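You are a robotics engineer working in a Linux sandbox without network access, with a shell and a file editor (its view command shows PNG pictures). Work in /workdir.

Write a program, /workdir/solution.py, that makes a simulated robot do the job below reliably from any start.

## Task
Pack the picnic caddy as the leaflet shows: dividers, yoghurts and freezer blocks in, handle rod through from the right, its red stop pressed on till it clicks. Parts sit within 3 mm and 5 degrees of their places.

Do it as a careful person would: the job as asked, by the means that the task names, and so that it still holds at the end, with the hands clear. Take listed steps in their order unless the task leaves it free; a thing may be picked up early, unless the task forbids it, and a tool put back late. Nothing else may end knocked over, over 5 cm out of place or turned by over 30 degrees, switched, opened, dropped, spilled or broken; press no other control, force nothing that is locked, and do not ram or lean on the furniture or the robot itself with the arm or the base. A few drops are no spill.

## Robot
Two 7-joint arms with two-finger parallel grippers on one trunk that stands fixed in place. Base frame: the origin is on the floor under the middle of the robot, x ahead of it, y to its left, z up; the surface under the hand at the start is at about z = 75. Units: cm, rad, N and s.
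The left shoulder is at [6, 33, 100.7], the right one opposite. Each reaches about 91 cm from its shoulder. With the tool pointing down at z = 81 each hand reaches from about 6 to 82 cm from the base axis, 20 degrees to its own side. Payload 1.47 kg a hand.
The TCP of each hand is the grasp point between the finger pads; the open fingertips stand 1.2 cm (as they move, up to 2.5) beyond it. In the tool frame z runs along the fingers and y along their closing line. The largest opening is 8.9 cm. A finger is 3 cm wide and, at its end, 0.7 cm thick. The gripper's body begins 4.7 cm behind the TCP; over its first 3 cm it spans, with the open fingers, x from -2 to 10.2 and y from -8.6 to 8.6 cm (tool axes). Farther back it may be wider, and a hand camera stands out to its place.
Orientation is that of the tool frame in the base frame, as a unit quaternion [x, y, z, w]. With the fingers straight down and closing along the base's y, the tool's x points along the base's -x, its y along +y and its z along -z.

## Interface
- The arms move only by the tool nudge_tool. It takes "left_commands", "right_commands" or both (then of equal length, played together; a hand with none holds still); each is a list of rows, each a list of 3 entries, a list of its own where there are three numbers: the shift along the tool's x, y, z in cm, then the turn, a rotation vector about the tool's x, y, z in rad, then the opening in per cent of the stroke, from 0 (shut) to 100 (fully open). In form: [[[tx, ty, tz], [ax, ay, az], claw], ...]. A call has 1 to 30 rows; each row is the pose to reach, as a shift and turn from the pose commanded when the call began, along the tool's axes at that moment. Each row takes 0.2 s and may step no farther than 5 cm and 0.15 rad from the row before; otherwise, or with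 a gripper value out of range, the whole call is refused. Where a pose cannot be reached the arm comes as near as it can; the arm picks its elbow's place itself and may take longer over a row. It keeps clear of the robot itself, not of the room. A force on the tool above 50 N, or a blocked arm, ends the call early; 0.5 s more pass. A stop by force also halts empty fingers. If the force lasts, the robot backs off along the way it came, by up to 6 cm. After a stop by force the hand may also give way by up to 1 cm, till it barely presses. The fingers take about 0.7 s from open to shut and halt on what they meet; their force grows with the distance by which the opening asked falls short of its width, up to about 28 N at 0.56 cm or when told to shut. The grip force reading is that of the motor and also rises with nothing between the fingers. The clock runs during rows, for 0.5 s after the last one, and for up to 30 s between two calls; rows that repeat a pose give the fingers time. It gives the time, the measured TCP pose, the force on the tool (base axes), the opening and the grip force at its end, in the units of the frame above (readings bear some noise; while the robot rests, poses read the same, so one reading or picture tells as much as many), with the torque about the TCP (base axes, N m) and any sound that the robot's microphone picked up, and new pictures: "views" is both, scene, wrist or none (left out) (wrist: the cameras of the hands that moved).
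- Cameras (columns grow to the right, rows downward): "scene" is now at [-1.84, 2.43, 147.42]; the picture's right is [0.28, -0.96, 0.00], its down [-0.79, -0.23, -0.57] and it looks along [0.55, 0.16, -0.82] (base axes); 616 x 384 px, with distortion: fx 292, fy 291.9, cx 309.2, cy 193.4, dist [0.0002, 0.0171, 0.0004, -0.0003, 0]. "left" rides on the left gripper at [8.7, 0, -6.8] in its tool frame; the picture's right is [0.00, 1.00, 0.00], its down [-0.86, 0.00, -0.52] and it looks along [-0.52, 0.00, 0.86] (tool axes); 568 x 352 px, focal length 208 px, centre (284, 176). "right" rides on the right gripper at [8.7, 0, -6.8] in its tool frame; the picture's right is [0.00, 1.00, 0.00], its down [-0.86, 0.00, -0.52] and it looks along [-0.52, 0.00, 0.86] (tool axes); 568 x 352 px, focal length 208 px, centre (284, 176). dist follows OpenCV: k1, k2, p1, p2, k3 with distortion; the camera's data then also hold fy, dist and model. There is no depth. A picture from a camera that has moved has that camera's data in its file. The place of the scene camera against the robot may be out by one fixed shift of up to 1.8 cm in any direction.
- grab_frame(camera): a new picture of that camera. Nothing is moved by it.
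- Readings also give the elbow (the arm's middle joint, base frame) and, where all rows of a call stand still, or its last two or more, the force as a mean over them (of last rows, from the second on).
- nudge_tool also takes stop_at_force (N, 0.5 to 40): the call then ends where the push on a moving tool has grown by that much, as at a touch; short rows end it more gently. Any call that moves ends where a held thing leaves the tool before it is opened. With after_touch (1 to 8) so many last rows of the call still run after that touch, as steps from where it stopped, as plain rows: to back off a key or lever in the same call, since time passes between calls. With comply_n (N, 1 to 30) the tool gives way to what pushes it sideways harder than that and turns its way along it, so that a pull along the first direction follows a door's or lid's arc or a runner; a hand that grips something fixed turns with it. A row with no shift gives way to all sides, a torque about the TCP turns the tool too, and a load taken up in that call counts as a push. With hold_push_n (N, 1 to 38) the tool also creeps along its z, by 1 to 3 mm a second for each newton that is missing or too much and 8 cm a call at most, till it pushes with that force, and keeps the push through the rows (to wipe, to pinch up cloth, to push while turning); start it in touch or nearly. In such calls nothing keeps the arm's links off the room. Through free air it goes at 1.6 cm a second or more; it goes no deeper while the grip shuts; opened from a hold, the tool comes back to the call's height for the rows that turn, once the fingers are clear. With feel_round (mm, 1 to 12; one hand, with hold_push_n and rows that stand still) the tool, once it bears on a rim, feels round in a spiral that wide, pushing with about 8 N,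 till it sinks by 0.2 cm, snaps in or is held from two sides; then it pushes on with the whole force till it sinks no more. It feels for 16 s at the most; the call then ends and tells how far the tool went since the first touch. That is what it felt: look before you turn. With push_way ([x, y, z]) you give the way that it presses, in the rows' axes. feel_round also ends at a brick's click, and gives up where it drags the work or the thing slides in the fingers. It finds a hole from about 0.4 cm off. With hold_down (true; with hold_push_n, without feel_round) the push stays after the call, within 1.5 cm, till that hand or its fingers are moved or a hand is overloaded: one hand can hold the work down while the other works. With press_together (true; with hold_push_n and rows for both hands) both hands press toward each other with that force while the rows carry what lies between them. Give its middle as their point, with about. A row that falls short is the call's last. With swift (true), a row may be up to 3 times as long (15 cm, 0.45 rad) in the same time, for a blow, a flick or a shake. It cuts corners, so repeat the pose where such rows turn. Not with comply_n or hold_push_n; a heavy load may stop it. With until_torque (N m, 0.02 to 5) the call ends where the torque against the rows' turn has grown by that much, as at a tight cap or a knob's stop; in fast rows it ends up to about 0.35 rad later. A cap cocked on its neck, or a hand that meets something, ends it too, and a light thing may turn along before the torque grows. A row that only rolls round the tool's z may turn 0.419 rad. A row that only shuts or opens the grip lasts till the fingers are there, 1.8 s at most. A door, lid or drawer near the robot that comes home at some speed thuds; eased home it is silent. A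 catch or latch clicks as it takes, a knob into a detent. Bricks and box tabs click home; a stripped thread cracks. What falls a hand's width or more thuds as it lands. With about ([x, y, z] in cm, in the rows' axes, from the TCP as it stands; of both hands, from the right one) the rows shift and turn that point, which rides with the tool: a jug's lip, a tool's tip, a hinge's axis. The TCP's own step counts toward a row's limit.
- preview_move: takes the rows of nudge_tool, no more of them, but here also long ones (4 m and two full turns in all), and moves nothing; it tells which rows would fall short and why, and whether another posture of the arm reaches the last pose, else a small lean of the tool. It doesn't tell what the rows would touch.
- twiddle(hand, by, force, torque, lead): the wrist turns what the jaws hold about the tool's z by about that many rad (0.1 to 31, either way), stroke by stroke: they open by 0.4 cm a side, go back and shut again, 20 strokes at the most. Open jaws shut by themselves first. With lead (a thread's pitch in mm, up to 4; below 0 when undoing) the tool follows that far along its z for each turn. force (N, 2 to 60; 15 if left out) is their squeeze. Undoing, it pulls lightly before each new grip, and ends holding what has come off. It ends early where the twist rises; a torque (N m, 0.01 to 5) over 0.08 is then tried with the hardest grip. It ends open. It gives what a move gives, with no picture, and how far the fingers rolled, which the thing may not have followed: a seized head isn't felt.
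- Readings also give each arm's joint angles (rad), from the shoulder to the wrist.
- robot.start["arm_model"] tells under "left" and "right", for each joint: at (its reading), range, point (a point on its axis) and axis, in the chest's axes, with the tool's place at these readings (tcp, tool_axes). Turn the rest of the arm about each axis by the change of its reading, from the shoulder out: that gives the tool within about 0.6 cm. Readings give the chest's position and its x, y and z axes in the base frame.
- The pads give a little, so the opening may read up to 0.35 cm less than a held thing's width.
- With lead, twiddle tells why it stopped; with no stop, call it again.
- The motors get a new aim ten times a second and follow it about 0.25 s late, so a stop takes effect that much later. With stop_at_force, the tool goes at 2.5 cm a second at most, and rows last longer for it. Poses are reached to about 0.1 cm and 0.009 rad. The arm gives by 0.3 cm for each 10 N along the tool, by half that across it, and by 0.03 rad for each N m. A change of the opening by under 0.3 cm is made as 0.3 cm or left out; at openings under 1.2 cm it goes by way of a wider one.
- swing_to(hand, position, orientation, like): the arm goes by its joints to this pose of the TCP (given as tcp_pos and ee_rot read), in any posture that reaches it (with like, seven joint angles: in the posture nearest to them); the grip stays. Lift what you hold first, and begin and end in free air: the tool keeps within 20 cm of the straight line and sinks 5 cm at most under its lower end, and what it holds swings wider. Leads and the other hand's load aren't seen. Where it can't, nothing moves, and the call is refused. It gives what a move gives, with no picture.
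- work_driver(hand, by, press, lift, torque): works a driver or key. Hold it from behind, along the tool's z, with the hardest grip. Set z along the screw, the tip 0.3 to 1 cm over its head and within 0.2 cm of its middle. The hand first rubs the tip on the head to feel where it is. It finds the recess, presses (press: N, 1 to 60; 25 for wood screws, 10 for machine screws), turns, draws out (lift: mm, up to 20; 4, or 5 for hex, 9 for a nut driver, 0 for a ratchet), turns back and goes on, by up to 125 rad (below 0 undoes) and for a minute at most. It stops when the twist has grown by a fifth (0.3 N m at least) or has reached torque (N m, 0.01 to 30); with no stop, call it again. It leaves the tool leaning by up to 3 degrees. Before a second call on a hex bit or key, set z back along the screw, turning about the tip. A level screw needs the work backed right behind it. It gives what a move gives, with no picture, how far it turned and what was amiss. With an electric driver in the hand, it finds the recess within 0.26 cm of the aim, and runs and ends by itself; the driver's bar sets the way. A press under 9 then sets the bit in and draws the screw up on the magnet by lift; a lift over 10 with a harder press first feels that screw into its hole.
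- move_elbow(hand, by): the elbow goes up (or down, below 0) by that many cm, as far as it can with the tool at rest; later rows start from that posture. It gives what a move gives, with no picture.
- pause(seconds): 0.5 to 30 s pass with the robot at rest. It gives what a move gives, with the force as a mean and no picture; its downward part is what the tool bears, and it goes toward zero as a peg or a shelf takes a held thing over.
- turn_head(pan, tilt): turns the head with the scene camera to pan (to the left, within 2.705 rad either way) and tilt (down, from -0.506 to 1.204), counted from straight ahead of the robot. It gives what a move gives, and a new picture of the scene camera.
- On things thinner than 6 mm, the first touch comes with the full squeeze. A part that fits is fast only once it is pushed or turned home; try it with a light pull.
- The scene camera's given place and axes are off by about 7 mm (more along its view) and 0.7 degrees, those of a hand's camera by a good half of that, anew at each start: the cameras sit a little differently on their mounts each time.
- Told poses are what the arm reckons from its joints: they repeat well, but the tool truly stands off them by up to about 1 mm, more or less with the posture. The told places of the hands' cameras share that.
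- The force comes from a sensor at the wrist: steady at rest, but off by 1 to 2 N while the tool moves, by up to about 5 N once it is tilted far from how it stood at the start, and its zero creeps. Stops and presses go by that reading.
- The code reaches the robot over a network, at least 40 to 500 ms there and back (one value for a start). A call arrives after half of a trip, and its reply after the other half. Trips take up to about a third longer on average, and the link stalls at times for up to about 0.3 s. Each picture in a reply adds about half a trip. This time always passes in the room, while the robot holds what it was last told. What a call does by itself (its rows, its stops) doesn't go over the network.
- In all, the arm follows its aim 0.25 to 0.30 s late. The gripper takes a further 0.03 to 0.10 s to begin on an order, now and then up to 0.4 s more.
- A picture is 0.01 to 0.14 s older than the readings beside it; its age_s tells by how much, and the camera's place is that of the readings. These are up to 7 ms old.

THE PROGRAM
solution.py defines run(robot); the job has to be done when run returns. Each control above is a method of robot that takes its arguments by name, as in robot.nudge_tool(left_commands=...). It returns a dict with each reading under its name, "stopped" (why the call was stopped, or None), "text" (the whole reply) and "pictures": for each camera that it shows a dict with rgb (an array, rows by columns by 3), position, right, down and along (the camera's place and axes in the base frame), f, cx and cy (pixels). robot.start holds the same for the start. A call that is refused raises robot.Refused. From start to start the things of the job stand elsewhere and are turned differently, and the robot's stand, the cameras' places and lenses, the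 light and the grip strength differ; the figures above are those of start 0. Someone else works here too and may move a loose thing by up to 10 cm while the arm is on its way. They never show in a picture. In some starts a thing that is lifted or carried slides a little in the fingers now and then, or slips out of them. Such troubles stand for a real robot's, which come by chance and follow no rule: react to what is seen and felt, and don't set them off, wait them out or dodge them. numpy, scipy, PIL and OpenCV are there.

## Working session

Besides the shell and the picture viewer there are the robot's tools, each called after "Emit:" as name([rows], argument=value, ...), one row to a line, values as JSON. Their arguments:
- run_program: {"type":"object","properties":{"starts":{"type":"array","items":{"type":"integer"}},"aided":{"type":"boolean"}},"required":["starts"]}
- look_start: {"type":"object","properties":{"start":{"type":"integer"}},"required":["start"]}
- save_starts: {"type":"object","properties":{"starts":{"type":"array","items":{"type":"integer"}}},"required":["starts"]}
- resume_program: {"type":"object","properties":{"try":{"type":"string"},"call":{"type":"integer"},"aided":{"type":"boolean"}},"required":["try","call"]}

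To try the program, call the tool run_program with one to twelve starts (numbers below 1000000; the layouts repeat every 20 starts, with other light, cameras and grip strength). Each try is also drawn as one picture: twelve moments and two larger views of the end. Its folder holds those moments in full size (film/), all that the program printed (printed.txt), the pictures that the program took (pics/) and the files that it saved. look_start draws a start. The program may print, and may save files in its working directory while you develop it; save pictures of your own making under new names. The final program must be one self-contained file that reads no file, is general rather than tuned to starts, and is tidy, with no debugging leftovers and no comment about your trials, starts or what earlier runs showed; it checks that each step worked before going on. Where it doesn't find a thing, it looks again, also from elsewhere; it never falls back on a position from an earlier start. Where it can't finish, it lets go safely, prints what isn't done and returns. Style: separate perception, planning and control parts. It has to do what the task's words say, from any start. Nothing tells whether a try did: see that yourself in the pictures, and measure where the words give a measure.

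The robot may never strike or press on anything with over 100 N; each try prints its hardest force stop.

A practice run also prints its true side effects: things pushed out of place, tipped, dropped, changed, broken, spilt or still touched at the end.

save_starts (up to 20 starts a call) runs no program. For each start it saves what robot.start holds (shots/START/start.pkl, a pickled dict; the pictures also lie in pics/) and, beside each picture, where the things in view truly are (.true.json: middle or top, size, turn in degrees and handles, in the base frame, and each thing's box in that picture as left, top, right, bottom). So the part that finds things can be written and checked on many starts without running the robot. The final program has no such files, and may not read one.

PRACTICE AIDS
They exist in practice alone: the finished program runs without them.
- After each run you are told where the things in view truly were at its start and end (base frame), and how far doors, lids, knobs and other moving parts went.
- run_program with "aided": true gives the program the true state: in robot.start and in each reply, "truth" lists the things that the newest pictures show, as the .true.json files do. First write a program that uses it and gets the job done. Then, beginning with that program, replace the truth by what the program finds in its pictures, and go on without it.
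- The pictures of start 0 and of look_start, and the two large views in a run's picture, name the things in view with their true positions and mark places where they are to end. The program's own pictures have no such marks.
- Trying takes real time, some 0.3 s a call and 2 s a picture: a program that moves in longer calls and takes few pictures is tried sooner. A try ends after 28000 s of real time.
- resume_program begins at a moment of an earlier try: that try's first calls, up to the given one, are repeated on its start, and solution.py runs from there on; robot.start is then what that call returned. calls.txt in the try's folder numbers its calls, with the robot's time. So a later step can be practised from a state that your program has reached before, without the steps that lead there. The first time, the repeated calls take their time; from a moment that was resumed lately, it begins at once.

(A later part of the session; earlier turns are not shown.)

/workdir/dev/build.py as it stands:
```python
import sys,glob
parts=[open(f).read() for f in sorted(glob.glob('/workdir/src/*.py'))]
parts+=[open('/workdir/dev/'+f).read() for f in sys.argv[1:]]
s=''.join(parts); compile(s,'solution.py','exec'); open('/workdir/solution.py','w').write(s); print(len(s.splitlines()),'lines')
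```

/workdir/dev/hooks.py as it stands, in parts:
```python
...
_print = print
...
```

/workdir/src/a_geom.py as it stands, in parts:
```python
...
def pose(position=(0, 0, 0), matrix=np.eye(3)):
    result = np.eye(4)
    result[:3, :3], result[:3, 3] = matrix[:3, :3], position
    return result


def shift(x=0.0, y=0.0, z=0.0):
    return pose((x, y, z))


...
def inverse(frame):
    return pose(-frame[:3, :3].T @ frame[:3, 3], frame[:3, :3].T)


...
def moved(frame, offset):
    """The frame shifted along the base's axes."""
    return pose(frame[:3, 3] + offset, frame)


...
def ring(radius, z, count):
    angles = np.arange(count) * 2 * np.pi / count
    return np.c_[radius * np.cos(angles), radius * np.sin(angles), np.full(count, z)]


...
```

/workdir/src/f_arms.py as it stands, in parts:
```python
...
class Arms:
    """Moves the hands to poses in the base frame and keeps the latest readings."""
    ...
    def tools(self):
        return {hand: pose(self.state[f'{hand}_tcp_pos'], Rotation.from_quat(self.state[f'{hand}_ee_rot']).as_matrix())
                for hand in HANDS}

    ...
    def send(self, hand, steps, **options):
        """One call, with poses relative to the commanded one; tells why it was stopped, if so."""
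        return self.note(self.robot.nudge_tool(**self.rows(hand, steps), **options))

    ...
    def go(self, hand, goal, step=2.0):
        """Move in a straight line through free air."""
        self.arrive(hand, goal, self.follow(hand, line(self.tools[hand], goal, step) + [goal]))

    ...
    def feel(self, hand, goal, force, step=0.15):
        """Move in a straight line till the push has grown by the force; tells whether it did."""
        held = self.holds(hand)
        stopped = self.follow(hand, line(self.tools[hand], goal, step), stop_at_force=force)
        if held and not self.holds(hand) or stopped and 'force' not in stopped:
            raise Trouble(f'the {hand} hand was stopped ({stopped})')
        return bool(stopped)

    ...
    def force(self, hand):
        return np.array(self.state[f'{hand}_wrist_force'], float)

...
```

View /workdir/m0.png

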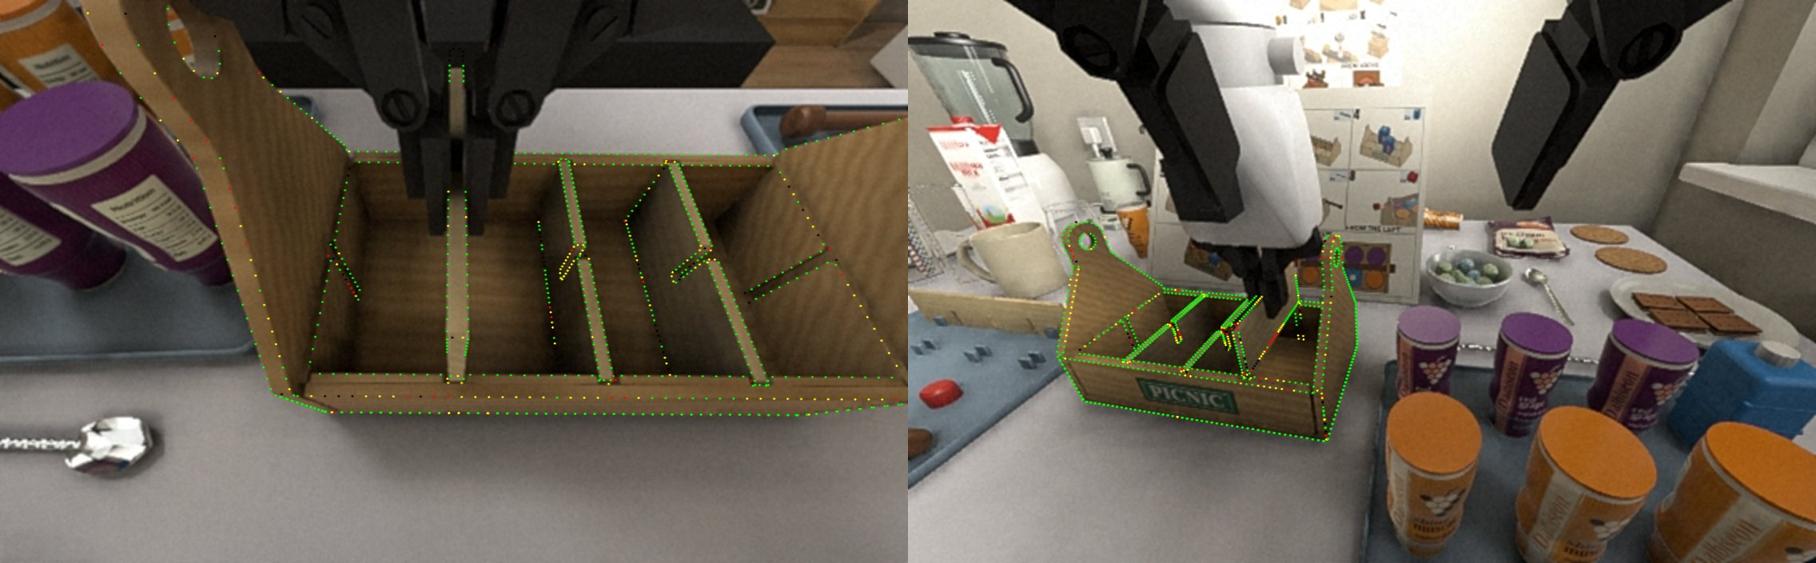

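```bash
cd /workdir && cat > dev/r3.py <<'EOF'

def run(robot):
    arms = Arms(robot); arms.asked['left'] = 0
    a = arms.tools['left']; top = moved(a, 0.6 * Z)
    def truth():
        r = robot.grab_frame(camera='left')
        return [(t['centre'], t['yaw'], t['tilt']) for t in r['truth'] if 'picnic' in t['name'] or 'short' in t['name'] and t['centre'][1] < 20]
    for mode in ('own', 'round'):
        for al, lat in ((0.2, 0), (-0.2, 0), (0, 0.2), (0.15, -0.15)):
            p = top @ shift(al, lat); arms.go('left', moved(arms.tools['left'], (top - arms.tools['left'])[2, 3] * Z), 0.7); arms.go('left', p)
            hit = arms.feel('left', p @ shift(z=1.1), 3, 0.1)
            q = [(inverse(top) @ arms.tools['left'])[:3, 3]]; t0 = arms.state['clock']
            if hit and mode == 'round':
                arms.send('left', [np.eye(4)] * 2, hold_push_n=4, feel_round=3); q.append((inverse(top) @ arms.tools['left'])[:3, 3]); q.append(arms.state['stopped'][30:80])
            elif hit:
                for r in (0.12, 0.21, 0.3):
                    pts = np.vstack([np.zeros((2, 3)), ring(r, 0, int(r * 55)), [[r, 0, 0]], np.zeros((1, 3))])
                    arms.send('left', [pose(x) for x in pts], hold_push_n=3.5); q.append((inverse(top) @ arms.tools['left'])[:3, 3])
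                    if q[-1][2] > q[0][2] + 0.35: break
            _print(mode, al, lat, hit, *q, round(arms.state['clock'] - t0), arms.force('left'), truth())
EOF
python dev/build.py hooks.py r3.py
```

```text
1882 lines
```

Emit:
resume_program(try="012_start14", call=49, aided=true)

```text
start 14: the program ran to its end; ended at 162 s after 39 calls; force stops 0; side effects: pc cross a is still touched; picture: runs/016_start14/film.png
truly, at the start (base frame, cm): wooden picnic caddy middle [39.8, 7.1, 82.8], turned -90.0 degrees; short divider middle [35.8, 44.9, 77.8], turned -87.0 degrees; short divider middle [36.4, 30.1, 77.8], turned -87.0 degrees; short divider middle [30.8, 44.7, 77.8], turned -87.0 degrees; long divider middle [40.9, 37.7, 77.8], turned -87.0 degrees; handle rod middle [25.7, 37.1, 77.0], turned -72.0 degrees; sealed grape yoghurt middle [38.2, -12.7, 80.3], turned -92.0 degrees; sealed grape yoghurt middle [38.0, -20.3, 80.3], turned -92.0 degrees; sealed grape yoghurt middle [37.7, -27.9, 80.3], turned -92.0 degrees; blue freezer block middle [37.5, -35.5, 80.2], turned -92.0 degrees; sealed orange yoghurt middle [29.0, -12.4, 80.3], turned -92.0 degrees; sealed orange yoghurt middle [28.8, -20.0, 80.3], turned -92.0 degrees; sealed orange yoghurt middle [28.5, -27.6, 80.3], turned -92.0 degrees; blue freezer block middle [28.3, -35.2, 80.2], turned -92.0 degrees; red end stop middle [31.1, 29.9, 76.3], turned -87.0 degrees; caddy leaflet middle [65.5, 5.5, 88.3], turned -90.0 degrees
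truly, at the end (base frame, cm): wooden picnic caddy middle [39.7, 7.3, 82.8], turned -90.0 degrees; short divider middle [40.1, 13.0, 82.3], turned 0.0 degrees; short divider middle [36.4, 30.1, 77.8], turned -87.0 degrees; short divider middle [30.8, 44.7, 77.8], turned -87.0 degrees; long divider middle [40.9, 37.7, 77.8], turned -87.0 degrees; handle rod middle [25.7, 37.1, 77.0], turned -29.0 degrees; sealed grape yoghurt middle [38.2, -12.7, 80.3], turned -92.0 degrees; sealed grape yoghurt middle [38.0, -20.3, 80.3], turned -92.0 degrees; sealed grape yoghurt middle [37.7, -27.9, 80.3], turned -92.0 degrees; blue freezer block middle [37.5, -35.5, 80.2], turned -92.0 degrees; sealed orange yoghurt middle [29.0, -12.4, 80.3], turned -92.0 degrees; sealed orange yoghurt middle [28.5, -27.6, 80.3], turned -92.0 degrees; blue freezer block middle [28.3, -35.2, 80.2], turned -92.0 degrees; red end stop middle [31.0, 29.9, 76.3], turned -87.0 degrees; caddy leaflet middle [65.5, 5.5, 88.3], turned -90.0 degrees; left caddy tray middle [32.9, 37.4, 75.9], turned -87.0 degrees
own 0.2 0 True [0.22 0.08 0.49] [0.23 0.06 0.49] [ 0.2  -0.01  0.52] [ 0.18 -0.02  0.67] 11 [-0.4  0.5  0.7] [([39.7, 7.1, 82.8], -90.0, 0), ([40.1, 12.8, 82.6], 0.0, 3)]
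own -0.2 0 True [-0.17 -0.04  0.75] [-0.19 -0.09  1.22] 3 [0.6 0.4 0.1] [([39.8, 7.2, 82.8], -90.0, 0), ([39.7, 12.9, 82.1], 0.0, 4)]
own 0 0.2 True [0.03 0.19 0.72] [-0.    0.23  0.76] [0.03 0.17 0.9 ] [-0.01  0.09  1.19] 11 [0.8 2.1 1.5] [([39.7, 7.3, 82.8], -90.0, 0), ([40.0, 12.7, 82.1], 1.0, 8)]
own 0.15 -0.15 False [ 0.17 -0.15  1.15] 0 [-0.1  0.1 -0.2] [([39.7, 7.3, 82.8], -90.0, 0), ([40.1, 13.0, 82.2], 0.0, 8)]
round 0.2 0 False [ 0.21 -0.05  1.06] 0 [0.2 0.2 0.1] [([39.7, 7.3, 82.8], -90.0, 0), ([40.2, 12.9, 82.3], 0.0, 8)]
round -0.2 0 False [-0.31 -0.11  1.14] 0 [-0.1  1.5  0.8] [([39.7, 7.3, 82.8], -90.0, 0), ([39.6, 12.9, 82.2], 0.0, 8)]
round 0 0.2 False [0.01 0.23 1.1 ] 0 [-0.3  0.5 -0.1] [([39.7, 7.3, 82.8], -90.0, 0), ([40.0, 12.6, 82.2], 0.0, 8)]
round 0.15 -0.15 False [ 0.11 -0.13  1.07] 0 [-0.2  0.3 -0.1] [([39.7, 7.3, 82.8], -90.0, 0), ([40.1, 13.0, 82.3], 0.0, 8)]
```

```bash
cd /workdir && ls && wc -l src/*.py dev/*.py && cat dev/build.py && cat src/a_geom.py src/b_kit.py
```

```text
dev
m0.png
m1.png
m2.png
old
pics
runs
shots
solution.py
src
start0
summ.py
   196 src/a_geom.py
   132 src/b_kit.py
   217 src/c_fit.py
   187 src/d_find.py
   176 src/d_table.py
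   172 src/e_plan.py
   137 src/e_ways.py
   105 src/f_arms.py
   140 src/g_pilot.py
   307 src/h_job.py
    36 dev/ba.py
     4 dev/build.py
    22 dev/c1.py
    10 dev/c10.py
    10 dev/c2.py
    34 dev/c3.py
    18 dev/c4.py
    23 dev/c5.py
    11 dev/c6.py
    25 dev/c7.py
    21 dev/c8.py
    18 dev/c9.py
    93 dev/hooks.py
    60 dev/lib0.py
    53 dev/lib1.py
     5 dev/meas.py
    10 dev/mont.py
    19 dev/p1.py
    26 dev/p2.py
    13 dev/p3.py
    12 dev/q1.py
    26 dev/r1.py
    20 dev/r2.py
    20 dev/r3.py
     9 dev/reach.py
    16 dev/reach2.py
    23 dev/rect.py
    32 dev/t1.py
    40 dev/t2.py
    13 dev/t3.py
    44 dev/t4.py
    18 dev/t5.py
  2553 total
import sys,glob
parts=[open(f).read() for f in sorted(glob.glob('/workdir/src/*.py'))]
parts+=[open('/workdir/dev/'+f).read() for f in sys.argv[1:]]
s=''.join(parts); compile(s,'solution.py','exec'); open('/workdir/solution.py','w').write(s); print(len(s.splitlines()),'lines')
from collections import namedtuple
from functools import lru_cache, partial

import cv2
import numpy as np
from scipy.linalg import block_diag
from scipy.spatial import ConvexHull
from scipy.spatial.transform import Rotation

# Lengths are in cm and angles in degrees, unless a name or a docstring says otherwise.
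# A pose is a 4 x 4 matrix.

# ======================================================================================
# Geometry
# ======================================================================================

X, Y, Z = np.eye(3)


class Trouble(Exception):
    """A step did not work out."""


def unit(v):
    v = np.asarray(v, float)
    return v / np.maximum(np.linalg.norm(v, axis=-1, keepdims=True), 1e-12)


def rotation(vector):
    return Rotation.from_rotvec(np.array(vector, float)).as_matrix()


def rotvec(matrix):
    return Rotation.from_matrix(matrix[:3, :3]).as_rotvec()


def pose(position=(0, 0, 0), matrix=np.eye(3)):
    result = np.eye(4)
    result[:3, :3], result[:3, 3] = matrix[:3, :3], position
    return result


def shift(x=0.0, y=0.0, z=0.0):
    return pose((x, y, z))


def turn(axis, degrees):
    return pose(matrix=rotation(np.radians(degrees) * np.asarray(axis, float)))


def flat(x, y, z, yaw):
    return shift(x, y, z) @ turn(Z, yaw)


def inverse(frame):
    return pose(-frame[:3, :3].T @ frame[:3, 3], frame[:3, :3].T)


def apply(frame, points):
    return np.asarray(points, float) @ frame[:3, :3].T + frame[:3, 3]


def adjoint(frame):
    """Turns a small shift and turn in a frame's own axes into one in its parent's."""
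    axes = frame[:3, :3]
    return np.block([[axes, np.cross(frame[:3, 3], axes.T).T], [np.zeros((3, 3)), axes]])


def moved(frame, offset):
    """The frame shifted along the base's axes."""
    return pose(frame[:3, 3] + offset, frame)


def yaw_of(frame):
    return float(np.degrees(np.arctan2(frame[1, 0], frame[0, 0])))


def wrap(angle, period=360.0):
    return (angle + period / 2) % period - period / 2


def angle_between(a, b):
    return float(np.degrees(np.arccos(np.clip(unit(a) @ unit(b), -1, 1))))


def gap(a, b):
    """Distance and angle between two poses."""
    return (float(np.linalg.norm(a[:3, 3] - b[:3, 3])),
            float(np.degrees(np.linalg.norm(rotvec(inverse(a) @ b)))))


def box(xs, ys, zs):
    return np.array([(x, y, z) for x in xs for y in ys for z in zs], float)


def ring(radius, z, count):
    angles = np.arange(count) * 2 * np.pi / count
    return np.c_[radius * np.cos(angles), radius * np.sin(angles), np.full(count, z)]


def blunt_box(xs, ys, zs, chamfer):
    inner = [np.array(span) + [chamfer, -chamfer] for span in (xs, ys, zs)]
    return np.vstack([box(xs, *inner[1:]), box(inner[0], ys, inner[2]), box(*inner[:2], zs)])


class Solids:
    """A union of convex solids, each given by its corners."""

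    def __init__(self, corners):
        self.corners = [np.asarray(c, float) for c in corners]
        hulls = [np.unique(ConvexHull(c).equations.round(5), axis=0) for c in self.corners]
        self.planes = np.tile([0.0, 0, 0, -1], (len(hulls), max(map(len, hulls)), 1))
        for row, hull in zip(self.planes, hulls):
            row[:len(hull)] = hull
        self.normals = self.planes[..., :3].reshape(-1, 3).T.astype('f4')
        self.low, self.high = np.vstack(self.corners).min(0), np.vstack(self.corners).max(0)

    def depth(self, points):
        """Roughly the signed distance of each point from the surface, below 0 inside."""
        heights = (points @ self.normals).reshape(len(points), *self.planes.shape[:2])
        return (heights + self.planes[..., 3]).max(2).min(1)

    def may_block(self, eye, points):
        """Whether the line from the eye to each point passes through the bounding box."""
        crossings = (np.array([self.low, self.high]) - eye)[:, None] / (points - eye + 1e-9)
        return np.maximum(crossings.min(0).max(1), 0) < np.minimum(crossings.max(0).min(1), 1)

    def blocks(self, eye, points, margin=0.08):
        """Whether the line from the eye to each point passes through a solid."""
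        rays = (points - eye).astype('f4')
        rate = (rays @ self.normals).reshape(len(points), *self.planes.shape[:2])
        rate[rate == 0] = 1e-9
        crossing = -(self.planes[..., :3] @ eye + self.planes[..., 3]).astype('f4') / rate
        enter = np.where(rate < 0, crossing, 0).max(2)
        leave = np.where(rate > 0, crossing, 1).min(2)
        length = np.linalg.norm(rays, axis=1)[:, None]
        return ((np.minimum(leave, 1) - np.maximum(enter, 0)) * length > margin).any(1)


class Shape(Solids):
    """Solids together with points along the edges that a camera can see."""

    def __init__(self, corners, spacing=0.4, rims=(), profile=None):
        super().__init__(corners)
        self.profile, self.spacing = profile, spacing
        found = [] if profile is not None else [self._sharp_edges()]
        for radius, frame in rims:
            circle = ring(radius, 0, max(16, int(2 * np.pi * radius / spacing)))
            found.append((apply(frame, circle), unit(np.cross(Z, circle)) @ frame[:3, :3].T))
        self.points, self.tangents = (np.vstack(part) for part in zip(*found))
        self.skeleton = np.vstack([self.points, *self.corners])

    def _sharp_edges(self):
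        points, tangents = [], []
        for corners in self.corners:
            hull = ConvexHull(corners)
            for face, neighbours in enumerate(hull.neighbors):
                for other in neighbours[neighbours > face]:
                    if hull.equations[face, :3] @ hull.equations[other, :3] < 0.999:
                        a, b = corners[np.intersect1d(hull.simplices[face], hull.simplices[other])]
                        count = max(1, round(np.linalg.norm(b - a) / self.spacing))
                        points.append(a + np.outer((np.arange(count) + 0.5) / count, b - a))
                        tangents.append(np.tile(unit(b - a), (count, 1)))
        points, tangents = np.vstack(points), np.vstack(tangents)
        across = unit(np.cross(tangents, [0.31, 0.57, 0.76]))
        filled = np.mean([self.depth(points + 0.02 * (c * across + s * np.cross(tangents, across))) < 0
                          for c, s, _ in ring(1, 0, 20)], axis=0)
        return points[filled < 0.42], tangents[filled < 0.42]

    def edges(self, eye):
        """Edge points and their tangents, with the outline of a round shape seen from the eye."""
        points, tangents = [self.points], [self.tangents]
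        profile = self.profile or []
        for (r0, z0), (r1, z1) in zip(profile, profile[1:]):
            if z1 - z0 < 0.3:
                continue
            cosine = (r0 + (r1 - r0) / (z1 - z0) * (eye[2] - z0)) / max(np.hypot(*eye[:2]), 1e-6)
            if abs(cosine) >= 1:
                continue
            count = max(1, round((z1 - z0) / self.spacing))
            for side in (-1, 1):
                angle = np.arctan2(eye[1], eye[0]) + side * np.arccos(cosine)
                out = np.array([np.cos(angle), np.sin(angle), 0])
                a, b = r0 * out + z0 * Z, r1 * out + z1 * Z
                points.append(a + np.outer((np.arange(count) + 0.5) / count, b - a))
                tangents.append(np.tile(unit(b - a), (count, 1)))
        return np.vstack(points), np.vstack(tangents)


def turned_shape(profile, rims, spacing):
    """A shape that is round about its z axis, from (radius, height) pairs."""
    slices = [np.vstack([ring(r0, z0, 16), ring(r1, z1, 16)])
              for (r0, z0), (r1, z1) in zip(profile, profile[1:]) if z1 > z0]
    circles = [(profile[i][0], shift(z=profile[i][1])) for i in rims]
    return Shape(slices, spacing, circles, profile)


# ======================================================================================
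# The kit and the gripper
# ======================================================================================
# The caddy's frame lies on the table under its middle: x to the right and y to the back,
# for someone who faces its label. Every part's frame lies in the part's middle.

CADDY_HALF_LENGTH, CADDY_HALF_WIDTH = 12.14, 6.24
GABLE_INSIDE, WALL_INSIDE, LINER = 11.49, 5.75, 0.3
WALL_TOP, FLOOR_TOP = 5.48, 0.7
GROOVE_WIDTH, GROOVES = 0.6, (-5.68, 0.0, 5.68)
HOLE_HEIGHT, HOLE_RADIUS, CADDY_HEIGHT = 14.04, 0.74, 15.8
DIVIDER_HEIGHT, DIVIDER_THICKNESS = 4.8, 0.5
ROD_TIP, ROD_SHOULDER, ROD_NECK, ROD_END = -13.5, -12.4, 12.1, 13.5
TABLE_TOP, TRAY_FLOOR, TRAY_RIM = 75.0, 0.4, 1.2


def caddy_shape():
    half, wide, slot = CADDY_HALF_LENGTH, CADDY_HALF_WIDTH, GROOVE_WIDTH / 2
    ear = [(1.72, 11.0)] + [(1.72 * c, CADDY_HEIGHT - 1.72 * (1 - s)) for c, s, _ in ring(1, 0, 24)[:7]]
    roof = [(wide, 0), (wide, 5.83), (1.7, 12.28)]
    corners = [box((-half, half), (-wide, wide), (0, FLOOR_TOP))]
    holes = []
    stops = [-GABLE_INSIDE - slot, *GROOVES, GABLE_INSIDE + slot]
    for s in (-1, 1):
        faces = (s * GABLE_INSIDE, s * half)
        for outline in (roof, ear):
            corners.append([(x, t * y, z) for x in faces for y, z in outline for t in (-1, 1)])
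        holes += [(HOLE_RADIUS, shift(x, 0, HOLE_HEIGHT) @ turn(Y, 90)) for x in faces]
        corners.append(box((-half, half), (s * WALL_INSIDE, s * wide), (0, WALL_TOP)))
        for a, b in zip(stops, stops[1:]):
            corners.append(box((a + slot, b - slot), (s * (WALL_INSIDE - LINER), s * WALL_INSIDE),
                               (0, WALL_TOP)))
        for t in (-1, 1):
            corners.append(box((s * (GABLE_INSIDE - LINER), s * GABLE_INSIDE),
                               (t * slot, t * WALL_INSIDE), (0, WALL_TOP)))
    return Shape(corners, 0.5, holes)


def divider_shape(length, slots, side):
    """A plate along x, with slots from its middle to its upper (side 1) or lower edge."""
    faces, edge, slot = np.array([-0.5, 0.5]) * DIVIDER_THICKNESS, side * DIVIDER_HEIGHT / 2, 0.29
    stops = [-length / 2 - slot, *slots, length / 2 + slot]
    teeth = [box((a + slot, b - slot), faces, (0, edge)) for a, b in zip(stops, stops[1:])]
    return Shape([box((-length / 2, length / 2), faces, (0, -edge))] + teeth, 0.3)


def tray_shape():
    outline = [(15 - 1.2 * (1 - c), 10.5 - 1.2 * (1 - s)) for c, s, _ in ring(1, 0, 12)[:4]]
    floor = [(i * x, j * y, z) for x, y in outline for i in (-1, 1) for j in (-1, 1) for z in (0, TRAY_FLOOR)]
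    rims = [box((-14, 14), (s * 10.1, s * 10.5), (0, TRAY_RIM)) for s in (-1, 1)]
    rims += [box((s * 14.6, s * 15), (-9.5, 9.5), (0, TRAY_RIM)) for s in (-1, 1)]
    return Shape([floor] + rims, 1.0)


YOGHURT = turned_shape([(1.66, -4.9), (1.66, -3.65), (2.19, -1.75), (2.12, -0.2), (2.33, 4.0), (2.33, 4.9)],
                       (0, 5), 0.4)
SHAPES = {
    'caddy': caddy_shape(),
    'tray': tray_shape(),
    'backdrop': Shape([box((-80, 80), (22.0, 26), (0, 18)), box((-80, 80), (25.5, 45), (0, 28))], 20),
    'short divider': divider_shape(11.4, (0.0,), 1),
    'long divider': divider_shape(22.8, GROOVES, -1),
    'freezer block': Shape([blunt_box((-2.17, 2.17), (-2.17, 2.17), (-4.85, 3.97), 0.24),
                            np.vstack([ring(0.88, 3.9, 12), ring(0.88, 4.85, 12)])], 0.45),
    'grape yoghurt': YOGHURT,
    'orange yoghurt': YOGHURT,
    'rod': turned_shape([(0.3, ROD_TIP), (0.41, ROD_TIP + 0.12), (0.41, ROD_SHOULDER), (0.55, ROD_SHOULDER),
                         (0.675, ROD_SHOULDER + 0.13), (0.675, ROD_NECK), (1.125, ROD_NECK),
                         (1.125, ROD_END - 0.35), (0.8, ROD_END)], (0, 1, 4, 6, 7, 8), 0.3),
    'stop': turned_shape([(1.15, -0.9), (1.15, 0.62), (0.87, 0.9)], (0, 1, 2), 0.2),
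}

WIDTHS = {'caddy': 0.8, 'short divider': 0.5, 'long divider': 0.5, 'freezer block': 4.34,
          'grape yoghurt': 4.55, 'orange yoghurt': 4.65, 'rod': 1.35, 'stop': 2.3}
COUNTS = {'freezer block': 2, 'grape yoghurt': 3, 'orange yoghurt': 3, 'long divider': 1, 'short divider': 3,
          'rod': 1, 'stop': 1}


def cell(kind, column, row):
    return shift(5.68 * (column - 2.5), 2.84 * row, FLOOR_TOP - SHAPES[kind].low[2])


def rod_place(tip):
    """The rod's pose in line with the holes, with its tip at this x."""
    return shift(tip - ROD_TIP, 0, HOLE_HEIGHT) @ turn(Y, 90)


def stop_place(short):
    """The stop's pose in line with the threaded rod, this far short of home."""
    return shift(ROD_SHOULDER + 0.04 - 0.9 - short, 0, HOLE_HEIGHT - 0.065) @ turn(Y, -90)


BACK, FRONT = 1, -1
DIVIDERS = ([('short divider', flat(x, 0, FLOOR_TOP + DIVIDER_HEIGHT / 2, 90)) for x in GROOVES]
            + [('long divider', shift(z=FLOOR_TOP + DIVIDER_HEIGHT / 2))])
ITEMS = [(kind, cell(kind, column, row)) for kind, row, columns in (
    ('freezer block', BACK, (2,)), ('freezer block', FRONT, (3,)),
    ('grape yoghurt', BACK, (1, 3, 4)), ('orange yoghurt', FRONT, (1, 2, 4))) for column in columns]
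ROD_HOME, STOP_HOME = rod_place(CADDY_HALF_LENGTH - ROD_NECK + ROD_TIP), stop_place(0)

FULL_OPENING = 8.89
PAD_HALF_WIDTH, PAD_THICKNESS, PAD_LENGTH = 1.5, 0.65, 3.8
PAD_MIDDLE = 1.6 * Z
CAMERA_PLACE = np.array([8.7, 0, -6.8])


def fingertip(opening):
    """How far the fingertips stand beyond the TCP; they swing on links."""
    return float(np.sqrt(5.5 ** 2 - (opening / 2 - 0.9) ** 2) - 2.95)


def gripper_corners(opening):
    """The gripper in its tool frame: the two pads first, the camera last."""
    half, tip = opening / 2, fingertip(opening)
    knuckle, knuckle_z = np.interp(opening, (0, 2.5, 5.2, 8.9), (5.1, 5.9, 6.9, 8.3)), -3.7 - 0.35 * opening
    pads, links = [], []
    for s in (-1, 1):
        pads.append(box((-PAD_HALF_WIDTH, PAD_HALF_WIDTH), (s * half, s * (half + PAD_THICKNESS)),
                        (tip - PAD_LENGTH, tip)))
        links.append(box((-0.85, 0.85), (s * (half + 0.3), s * (half + 1.3)), (tip - 4.5, tip - 1.0)))
        outline = [(half + 0.3, tip - 3.8), (half + 1.7, tip - 3.8), (knuckle, knuckle_z),
                   (4.5, -8.5), (1.5, -8.5), (0.9 + 0.3 * half, -4.7)]
        links.append([(x, s * y, z) for y, z in outline for x in (-1.3, 1.3)])
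    body = np.vstack([box((-2.3, 2.9), (-5, 5), (-4.7,)), box((-3.6, 3.6), (-5, 5), (-11, -16))])
    return pads + links + [body, box((-5.5, -2), (-2, 2), (-7.5, -12)), box((6.5, 10.2), (-2, 2), (-6.2, -9.5))]


@lru_cache(None)
def gripper_shape(opening):
    """The gripper with the wrist behind it."""
    return Shape(gripper_corners(opening) + [box((-4.5, 4.5), (-4.5, 4.5), (-16, -28))], 0.5)
```

```bash
cd /workdir && cat src/c_fit.py src/d_find.py
```

```text
# ======================================================================================
# Perception: cameras and model fitting
# ======================================================================================

HANDS = ('left', 'right')
OPPONENT = np.array([[0.33, 0.34, 0.33], [0.8, -0.8, 0.0], [0.4, 0.4, -0.8]], 'f4')


class Mount:
    """What is known of one camera: the error of its told place, and its colour cast."""

    def __init__(self, spread):
        self.error = np.eye(4)
        self.spread = np.array(spread, float)
        self.gains = np.ones(3, 'f4')


class View:
    """One picture, with the camera's pose and the state of both hands."""

    def __init__(self, name, picture, mount, tools, openings):
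        self.name, self.mount, self.tools, self.openings = name, mount, tools, openings
        self.rgb = np.asarray(picture['rgb'])
        axes = np.array([picture[key] for key in ('right', 'down', 'along')], float).T
        self.told = pose(picture['position'], Rotation.from_matrix(axes).as_matrix())
        self.focal = np.array([picture['f'], picture.get('fy', picture['f'])], float)
        self.centre = np.array([picture['cx'], picture['cy']], float) - 0.5
        if picture.get('dist') is not None:
            lens = np.array([[self.focal[0], 0, self.centre[0]], [0, self.focal[1], self.centre[1]], [0, 0, 1]])
            self.rgb = cv2.undistort(self.rgb, lens, np.array(picture['dist'], float))
        self.size = np.array(self.rgb.shape[1::-1])
        self.colours = self.rgb.astype('f4') @ OPPONENT.T
        self.wobble = np.eye(4)
        self.grippers = [(Solids(gripper_corners(openings[hand])[:-1 if hand == name else None]), tools[hand])
                         for hand in HANDS]

    @property
    def camera(self):
        return self.told @ self.mount.error @ self.wobble

    def project(self, points):
        """Pixels of points in the base frame, and whether they fall inside the picture."""
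        local = apply(inverse(self.camera), points)
        pixels = local[..., :2] / np.maximum(local[..., 2:], 0.1) * self.focal + self.centre
        inside = (local[..., 2] > 1) & ((pixels > 3) & (pixels < self.size - 4)).all(-1)
        return pixels, inside

    def rays(self, pixels):
        local = (np.asarray(pixels, float) - self.centre) / self.focal
        return np.concatenate([local, np.ones_like(local[..., :1])], -1) @ self.camera[:3, :3].T

    def on_level(self, pixels, height):
        """Where the pixels' rays meet a horizontal plane."""
        rays, eye = self.rays(pixels), self.camera[:3, 3]
        return eye + rays * ((height - eye[2]) / np.minimum(rays[..., 2:], -1e-3))


class Body:
    """A thing with a pose: in the base frame, a hand's tool frame or another body's frame."""

    def __init__(self, kind, frame, carrier=None):
        self.kind, self.shape, self.pose, self.carrier = kind, SHAPES[kind], frame, carrier
        self.support, self.shown = 0.0, False

    def at(self, tools=None):
        """The pose in the base frame, with the hands at these poses."""
        if self.carrier in HANDS:
            return tools[self.carrier] @ self.pose
        return self.carrier.at(tools) @ self.pose if self.carrier else self.pose

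    def stiffness(self, spread):
        """Inverse covariance in the body's axes, of a spread in its carrier's axes.

        A held body turns about the pads, any other about its own origin. A round one keeps its spin.
        """
        pivot = PAD_MIDDLE if self.carrier in HANDS else self.pose[:3, 3]
        rates = adjoint(shift(*-pivot) @ self.pose) / spread[:, None]
        return rates.T @ rates + np.diag([0, 0, 0, 0, 0, 1e7 * bool(self.shape.profile)])


def holder(body):
    """The hand that carries a body, if any."""
    return holder(body.carrier) if isinstance(body.carrier, Body) else body.carrier


def hidden(view, points, others, margin=0.08):
    """Which points in the base frame lie behind a gripper or one of the bodies."""
    result = np.zeros(len(points), bool)
    eye = view.camera[:3, 3]
    for solids, frame in view.grippers + [(body.shape, body.at(view.tools)) for body in others]:
        back = inverse(frame)
        local_eye, local = apply(back, eye), apply(back, points)
        near = ~result & solids.may_block(local_eye, local)
        if near.any():
            result[near] = solids.blocks(local_eye, local[near], margin)
    return result


class Trace:
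    """The edge points of a body that one view shows."""

    def __init__(self, view, body, others):
        self.view, self.body = view, body
        frame, eye = body.at(view.tools), view.camera[:3, 3]
        local_eye = apply(inverse(frame), eye)
        points, tangents = body.shape.edges(local_eye)
        keep = view.project(apply(frame, points))[1]
        keep[keep] = ~body.shape.blocks(local_eye, points[keep])
        points, tangents = points[keep], tangents[keep]
        rays = points - local_eye
        sideways = unit(np.cross(rays, tangents)) * np.linalg.norm(rays, axis=1)[:, None] / view.focal[0]
        keep = np.abs((unit(rays) * tangents).sum(1)) < 0.97
        for offset in (-2, 2):
            keep &= ~hidden(view, apply(frame, points + offset * sideways), others, 0.3)
        covered = [body.shape.blocks(local_eye, local_eye + 3 * (rays + offset * sideways), 0.0)
                   for offset in (-0.7, 0.7)]
        tangents = np.where((covered[1] & ~covered[0])[:, None], -tangents, tangents)
        self.points, self.tangents = points[keep], tangents[keep]
        self.outline = (covered[0] != covered[1])[keep]

    def place(self):
        """Camera-frame points, pixels and pixel normals, which point outward on the outline."""
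        view = self.view
        frame = inverse(view.camera) @ self.body.at(view.tools)
        local = apply(frame, self.points)
        normals = unit(np.cross(local, self.tangents @ frame[:3, :3].T)[:, :2])
        return local, local[:, :2] / local[:, 2:] * view.focal + view.centre, normals, frame

    def measure(self, reach):
        """Look along each normal for the edge; keep where it is and how distinct."""
        _, pixels, normals, _ = self.place()
        step = 0.5 if reach < 5 else 1.0
        offsets = np.arange(-np.ceil(reach / step) - 2, np.ceil(reach / step) + 3) * step
        along = normals[:, ::-1] * [1, -1]
        profile = 0
        for tap in (-1.2, 0, 1.2):
            at = ((pixels + tap * along)[:, None] + offsets[:, None] * normals[:, None]).astype('f4')
            profile = profile + cv2.remap(self.view.colours, at[..., 0], at[..., 1], cv2.INTER_CUBIC,
                                          borderMode=cv2.BORDER_REPLICATE) / 3
        slope = np.linalg.norm(profile[:, 2:] - profile[:, :-2], axis=2) / (2 * step)
        before, middle, after = slope[:, :-2], slope[:, 1:-1], slope[:, 2:]
        peaks = np.where((middle >= before) & (middle > after), middle, 0)
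        best = (peaks * np.exp(-0.5 * (offsets[2:-2] / (0.6 * reach)) ** 2)).argmax(1)
        a, b, c = (values[np.arange(len(best)), best] for values in (before, peaks, after))
        found = offsets[2:-2][best] + step * np.clip(0.5 * (a - c) / np.minimum(a - 2 * b + c, -1e-6), -0.5, 0.5)
        self.targets = pixels + found[:, None] * normals
        self.strength = b ** 2 / (b ** 2 + 8.0 ** 2)

    def linearise(self):
        """Residuals in pixels, and their rates for a small motion of the body and of the camera."""
        local, pixels, normals, frame = self.place()
        lateral = normals * self.view.focal / local[:, 2:]
        rate = np.c_[lateral, -(lateral * local[:, :2]).sum(1) / local[:, 2]]
        turned = rate @ frame[:3, :3]
        return (((self.targets - pixels) * normals).sum(1),
                np.c_[turned, np.cross(self.points, turned)], -np.c_[rate, np.cross(local, rate)])


def spreads(x, y, z, about_x, about_y, about_z):
    return np.array([x, y, z, *np.radians([about_x, about_y, about_z])])


VIEW_WOBBLE = spreads(0.05, 0.05, 0.05, 0.1, 0.1, 0.1)


def fit(views, free, others=(), mounts=(), reaches=(4, 3, 2, 2, 1.5)):
    """Move bodies, and camera mounts, till the bodies' edges lie on those in the views.

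    free maps each body to how far it may be from its present pose, along and about its
    carrier's axes. Each body's support becomes the share of its outline that was found in place.
    """
    slots = ([(body, 'pose', body.stiffness(spread)) for body, spread in free.items()]
             + [(mount, 'error', np.diag(mount.spread ** -2)) for mount in mounts]
             + [(view, 'wobble', np.diag(VIEW_WOBBLE ** -2)) for view in views])
    index = {id(owner): np.arange(6 * i, 6 * i + 6) for i, (owner, _, _) in enumerate(slots)}
    for view in views:
        view.wobble = np.eye(4)
    origins = [np.eye(4) if field == 'error' else getattr(owner, field) for owner, field, _ in slots]
    stiffness = block_diag(*[block for _, _, block in slots])
    everything = list(dict.fromkeys([*free, *others]))
    for reach in reaches:
        traces = [Trace(view, body, [other for other in everything if other is not body])
                  for view in views for body in free]
        traces = [trace for trace in traces if len(trace.points) > 3]
        for trace in traces:
            trace.measure(reach)
        for scale in (0.6 * reach, 0.3 * reach, 0.25 * reach):
            strays = [inverse(origin) @ getattr(owner, field) for origin, (owner, field, _) in zip(origins, slots)]
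            matrix = stiffness.copy()
            vector = -stiffness @ np.concatenate([np.r_[stray[:3, 3], rotvec(stray)] for stray in strays])
            for trace in traces:
                residual, by_body, by_camera = trace.linearise()
                weight = trace.strength * np.where(trace.outline, 1.0, 0.4) / (1 + (residual / scale) ** 2)
                terms = [(trace.body, by_body), (trace.view, by_camera), (trace.view.mount, by_camera),
                         (trace.body.carrier, by_body @ adjoint(inverse(trace.body.pose)))]
                columns = np.concatenate([index[id(owner)] for owner, _ in terms if id(owner) in index])
                rates = np.hstack([rate for owner, rate in terms if id(owner) in index])
                matrix[np.ix_(columns, columns)] += rates.T @ (weight[:, None] * rates)
                vector[columns] += rates.T @ (weight * residual)
            for (owner, field, _), step in zip(slots, np.linalg.solve(matrix, vector).reshape(-1, 6)):
                setattr(owner, field, getattr(owner, field) @ pose(step[:3], rotation(step[3:])))
    for body in free:
        own = [trace for trace in traces if trace.body is body]
        body.support, body.shown = support(own), sum(trace.outline.sum() for trace in own) > 20
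    return traces


def support(traces):
    """The share of an outline that was found in place; its ends count as much as its long sides."""
    if not traces:
        return 0.0
    shape = traces[0].body.shape
    hits = np.concatenate([((np.abs(t.linearise()[0]) < 1.0) & (t.strength > 0.15))[t.outline] for t in traces])
    lengthwise = np.concatenate([np.abs(t.tangents[t.outline, np.argmax(shape.high - shape.low)]) > 0.8 for t in traces])
    shares = [group.mean() for group in (hits[lengthwise], hits[~lengthwise]) if len(group) > 6]
    return float(np.mean(shares)) if shares else 0.0


# ======================================================================================
# Perception: finding things by their colour and shape
# ======================================================================================

# Hue and its tolerance, then the least and the greatest depth of colour, against the table's white.
TINTS = {
    'tray': (150, 30, 0.07, 0.28),
    'caddy': (-63, 9, 0.27, 0.75),
    'label': (-130, 30, 0.14, 1.0),
    'short divider': (-72, 10, 0.14, 0.40),
    'long divider': (-72, 10, 0.14, 0.40),
    'freezer block': (148, 16, 0.28, 2.0),
    'grape yoghurt': (24, 38, 0.14, 2.0),
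    'orange yoghurt': (-57, 15, 0.22, 2.0),
    'rod': (-43, 12, 0.22, 0.65),
    'stop': (-6, 12, 0.5, 2.0),
}
YAW_STEPS = {'tray': 3, 'caddy': 5, 'short divider': 6, 'long divider': 3, 'rod': 2.5}
ON_A_TRAY = ('freezer block', 'grape yoghurt', 'orange yoghurt', 'short divider')
UPSIDE_DOWN = turn(X, 180)
RESTING = spreads(0.6, 0.6, 0.04, 0.2, 0.2, 4)
PROPPED = spreads(0.6, 0.6, 0.6, 4, 4, 4)


def pixel_grid(view):
    return np.stack(np.meshgrid(*map(np.arange, view.size)), -1)


def balance_white(view):
    """Take the camera's colour cast from the bright, nearly grey pixels at the table's level."""
    spots = view.on_level(pixel_grid(view)[::3, ::3], TABLE_TOP)
    colours = view.rgb[::3, ::3][(np.abs(spots[..., :2] - [42, 15]) < [20, 50]).all(-1)].astype('f4')
    colours = colours[(colours.max(1) < 250) & (colours.min(1) > 0.8 * colours.max(1))]
    if len(colours) > 100:
        colours = colours[colours.sum(1) >= np.median(colours.sum(1))]
        view.mount.gains = np.median(colours.mean(1, keepdims=True) / colours, axis=0)


def likeness(view, kind):
    """How much each pixel has the colour of a kind of thing, from 0 to 1."""
    logs = np.log(cv2.GaussianBlur(view.rgb.astype('f4'), (0, 0), 0.7) * view.mount.gains + 12)
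    red, blue = logs[..., 0] - logs[..., 1], logs[..., 2] - logs[..., 1]
    hue, tolerance, least, greatest = TINTS[kind]
    depth = np.hypot(red, blue)
    margins = ((tolerance - np.abs(wrap(np.degrees(np.arctan2(blue, red)) - hue))) / 6,
               (depth - least) / 0.05, (greatest - depth) / 0.1)
    return np.clip(np.minimum.reduce(margins) + 0.5, 0, 1)


def uncovered(view, bodies):
    """1 for the pixels that show neither a gripper nor one of the bodies, else 0."""
    mask = np.ones(view.rgb.shape[:2], 'f4')
    for solids, frame in view.grippers + [(body.shape, body.at(view.tools)) for body in bodies]:
        for corners in solids.corners:
            points = apply(frame, corners)
            if (apply(inverse(view.camera), points)[:, 2] > 0.5).all():
                cv2.fillConvexPoly(mask, cv2.convexHull(view.project(points)[0].round().astype(np.int32)), 0.0)
    return cv2.erode(mask, np.ones((3, 3)))


def sample(image, pixels):
    pixels = pixels.astype('f4')
    return cv2.remap(image, pixels[..., 0], pixels[..., 1], cv2.INTER_LINEAR)


def attitudes(kind, fallen):
    """The ways, up to a half turn, in which a kind of thing stands or lies."""
    if kind == 'rod' or fallen:
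        tipped = turn(X if 'divider' in kind else Y, 90)
        return [turn(Z, yaw) @ tipped for yaw in np.arange(0, 180, YAW_STEPS.get(kind, 12))]
    if kind == 'freezer block':
        return [turn(Z, yaw) for yaw in range(0, 90, 10)]
    return [turn(Z, yaw) for yaw in np.arange(0, 180, YAW_STEPS.get(kind, 180))]


def probes(shape, attitude, cell):
    """The pose of a shape at rest on a level, points inside it, and points just beside it.

    The points crowd toward the ends, since only those tell where a long thing lies along its length.
    """
    corners = apply(attitude, np.vstack(shape.corners))
    frame = moved(attitude, -corners[:, 2].min() * Z)
    random = np.random.default_rng(0)
    points = shape.low + (shape.high - shape.low) * random.beta(0.6, 0.6, (8000, 3))
    inside = apply(frame, points[shape.depth(points) < 0][:round(400 * cell ** 1.5 + 50)])
    beside = inside.copy()
    for index, point in enumerate(beside):
        axis, side = index % 2, index % 4 // 2 * 2 - 1
        point[axis] = side * (np.abs(corners[:, axis]).max() + random.uniform(1, 3.5) * cell)
    return frame, inside, beside


def candidates(kind, views, area, known, fallen, count):
    """The likeliest poses within an area, given by its corners, from where the views show the colour."""
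    shape, cell = SHAPES[kind], 0.8 if kind in ('tray', 'caddy') else 0.4
    rim = int(np.linalg.norm(np.maximum(-shape.low, shape.high)[:2 if kind == 'tray' else 3]) / cell) + 8
    xs, ys = (np.arange(low - rim * cell, high + rim * cell, cell) for low, high in zip(*area))
    grid = np.stack(np.meshgrid(xs, ys, [TABLE_TOP + TRAY_FLOOR], indexing='ij'), -1)[:, :, 0]
    alike = [body for body in known if abs(TINTS[body.kind][0] - TINTS[kind][0]) < 32 and body.kind != 'tray' or body.kind == kind]
    maps = []
    for view in views:
        seen = uncovered(view, alike)
        for cover in ON_A_TRAY if kind == 'tray' else ():
            seen *= 1 - cv2.dilate(likeness(view, cover), np.ones((3, 3)))
        maps.append(np.dstack([likeness(view, kind) * seen, seen]))

    @lru_cache(None)
    def level(height):
        layers = []
        for view, image in zip(views, maps):
            points = grid + height * cell * Z
            pixels, inside = view.project(points)
            nearness = 30 ** 2 / ((points - view.camera[:3, 3]) ** 2).sum(-1)
            layers.append(sample(image, pixels) * (inside * nearness)[..., None])
        like, seen = np.moveaxis(sum(layers), -1, 0)
        return (like + 0.005) / (seen + 0.025)

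    def mean_at(points):
        return sum(level(k)[rim + i:len(xs) - rim + i, rim + j:len(ys) - rim + j]
                   for i, j, k in np.round(points / cell).astype(int)) / len(points)

    turns = attitudes(kind, fallen)
    frame, inside, beside = probes(shape, turns[0], cell)
    spins = [attitude @ inverse(turns[0]) for attitude in turns]
    scores = np.array([mean_at(apply(spin, inside)) - 0.7 * mean_at(apply(spin, beside)) for spin in spins])
    best = scores.max(0)
    peaks = np.argwhere((best >= cv2.dilate(best, np.ones((7, 7)))) & (best > max(0.15, 0.4 * best.max())))
    peaks = sorted(peaks, key=lambda peak: -best[tuple(peak)])[:count]
    return [(float(best[i, j]), moved(spins[scores[:, i, j].argmax()] @ frame, grid[rim + i, rim + j] - TRAY_FLOOR * Z))
            for i, j in peaks]


def floor_under(frame, known):
    """The height of the tray or the table under a pose."""
    on_tray = any((np.abs(apply(inverse(body.pose), frame[:3, 3])) < body.shape.high)[:2].all()
                  for body in known if body.kind == 'tray')
    return TABLE_TOP + TRAY_FLOOR * on_tray


def overlap(body, others):
    """Whether a body takes up room that one of the others has."""
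    points = probes(body.shape, np.eye(4), 0.4)[1] + body.shape.low[2] * Z
    return any(np.mean(other.shape.depth(apply(inverse(other.at()) @ body.at(), points)) < 0) > 0.06
               for other in others if other.kind != 'tray' or body.kind == 'tray')


def variants(kind, fallen):
    """Changes of a pose that its colour alone hardly tells apart."""
    changes = [np.eye(4)]
    if kind == 'freezer block' and not fallen:
        changes += [turn(Z, 30), turn(Z, -30)]
    elif kind == 'rod' or 'divider' in kind:
        changes += [pose(step * (Z if kind == 'rod' else X)) for step in (-1.1, 1.1)]
    if fallen or kind in ('rod', 'stop'):
        changes += [change @ UPSIDE_DOWN for change in changes]
    return changes


def find(kind, views, area, known, count, fallen=False):
    """Up to count further bodies of a kind that the views show within an area."""
    options = []
    for score, frame in candidates(kind, views, area, known, fallen, count + 2):
        if kind != 'tray':
            frame = moved(frame, (floor_under(frame, known) - TABLE_TOP) * Z)
        for variant in variants(kind, fallen):
            body = Body(kind, frame @ variant)
            near = sorted(views, key=lambda view: -fame(view, body))[:4]
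            fit(near, {body: PROPPED if fallen or kind == 'rod' else RESTING}, known, reaches=(8, 5, 3, 2))
            options.append((score + body.support - 0.1 * (body.pose[2, 2] < -0.9), body))
    found = []
    for merit, body in sorted(options, key=lambda option: -option[0]):
        if merit > 0.85 and len(found) < count and not overlap(body, known + found):
            found.append(body)
    return found


def fame(view, body):
    """How large and how whole a view would show a body."""
    frame = body.at(view.tools)
    inside = view.project(apply(frame, body.shape.skeleton))[1]
    return inside.mean() / np.linalg.norm(frame[:3, 3] - view.camera[:3, 3])


def stands(body):
    return abs(body.pose[2, 2]) > 0.9
```

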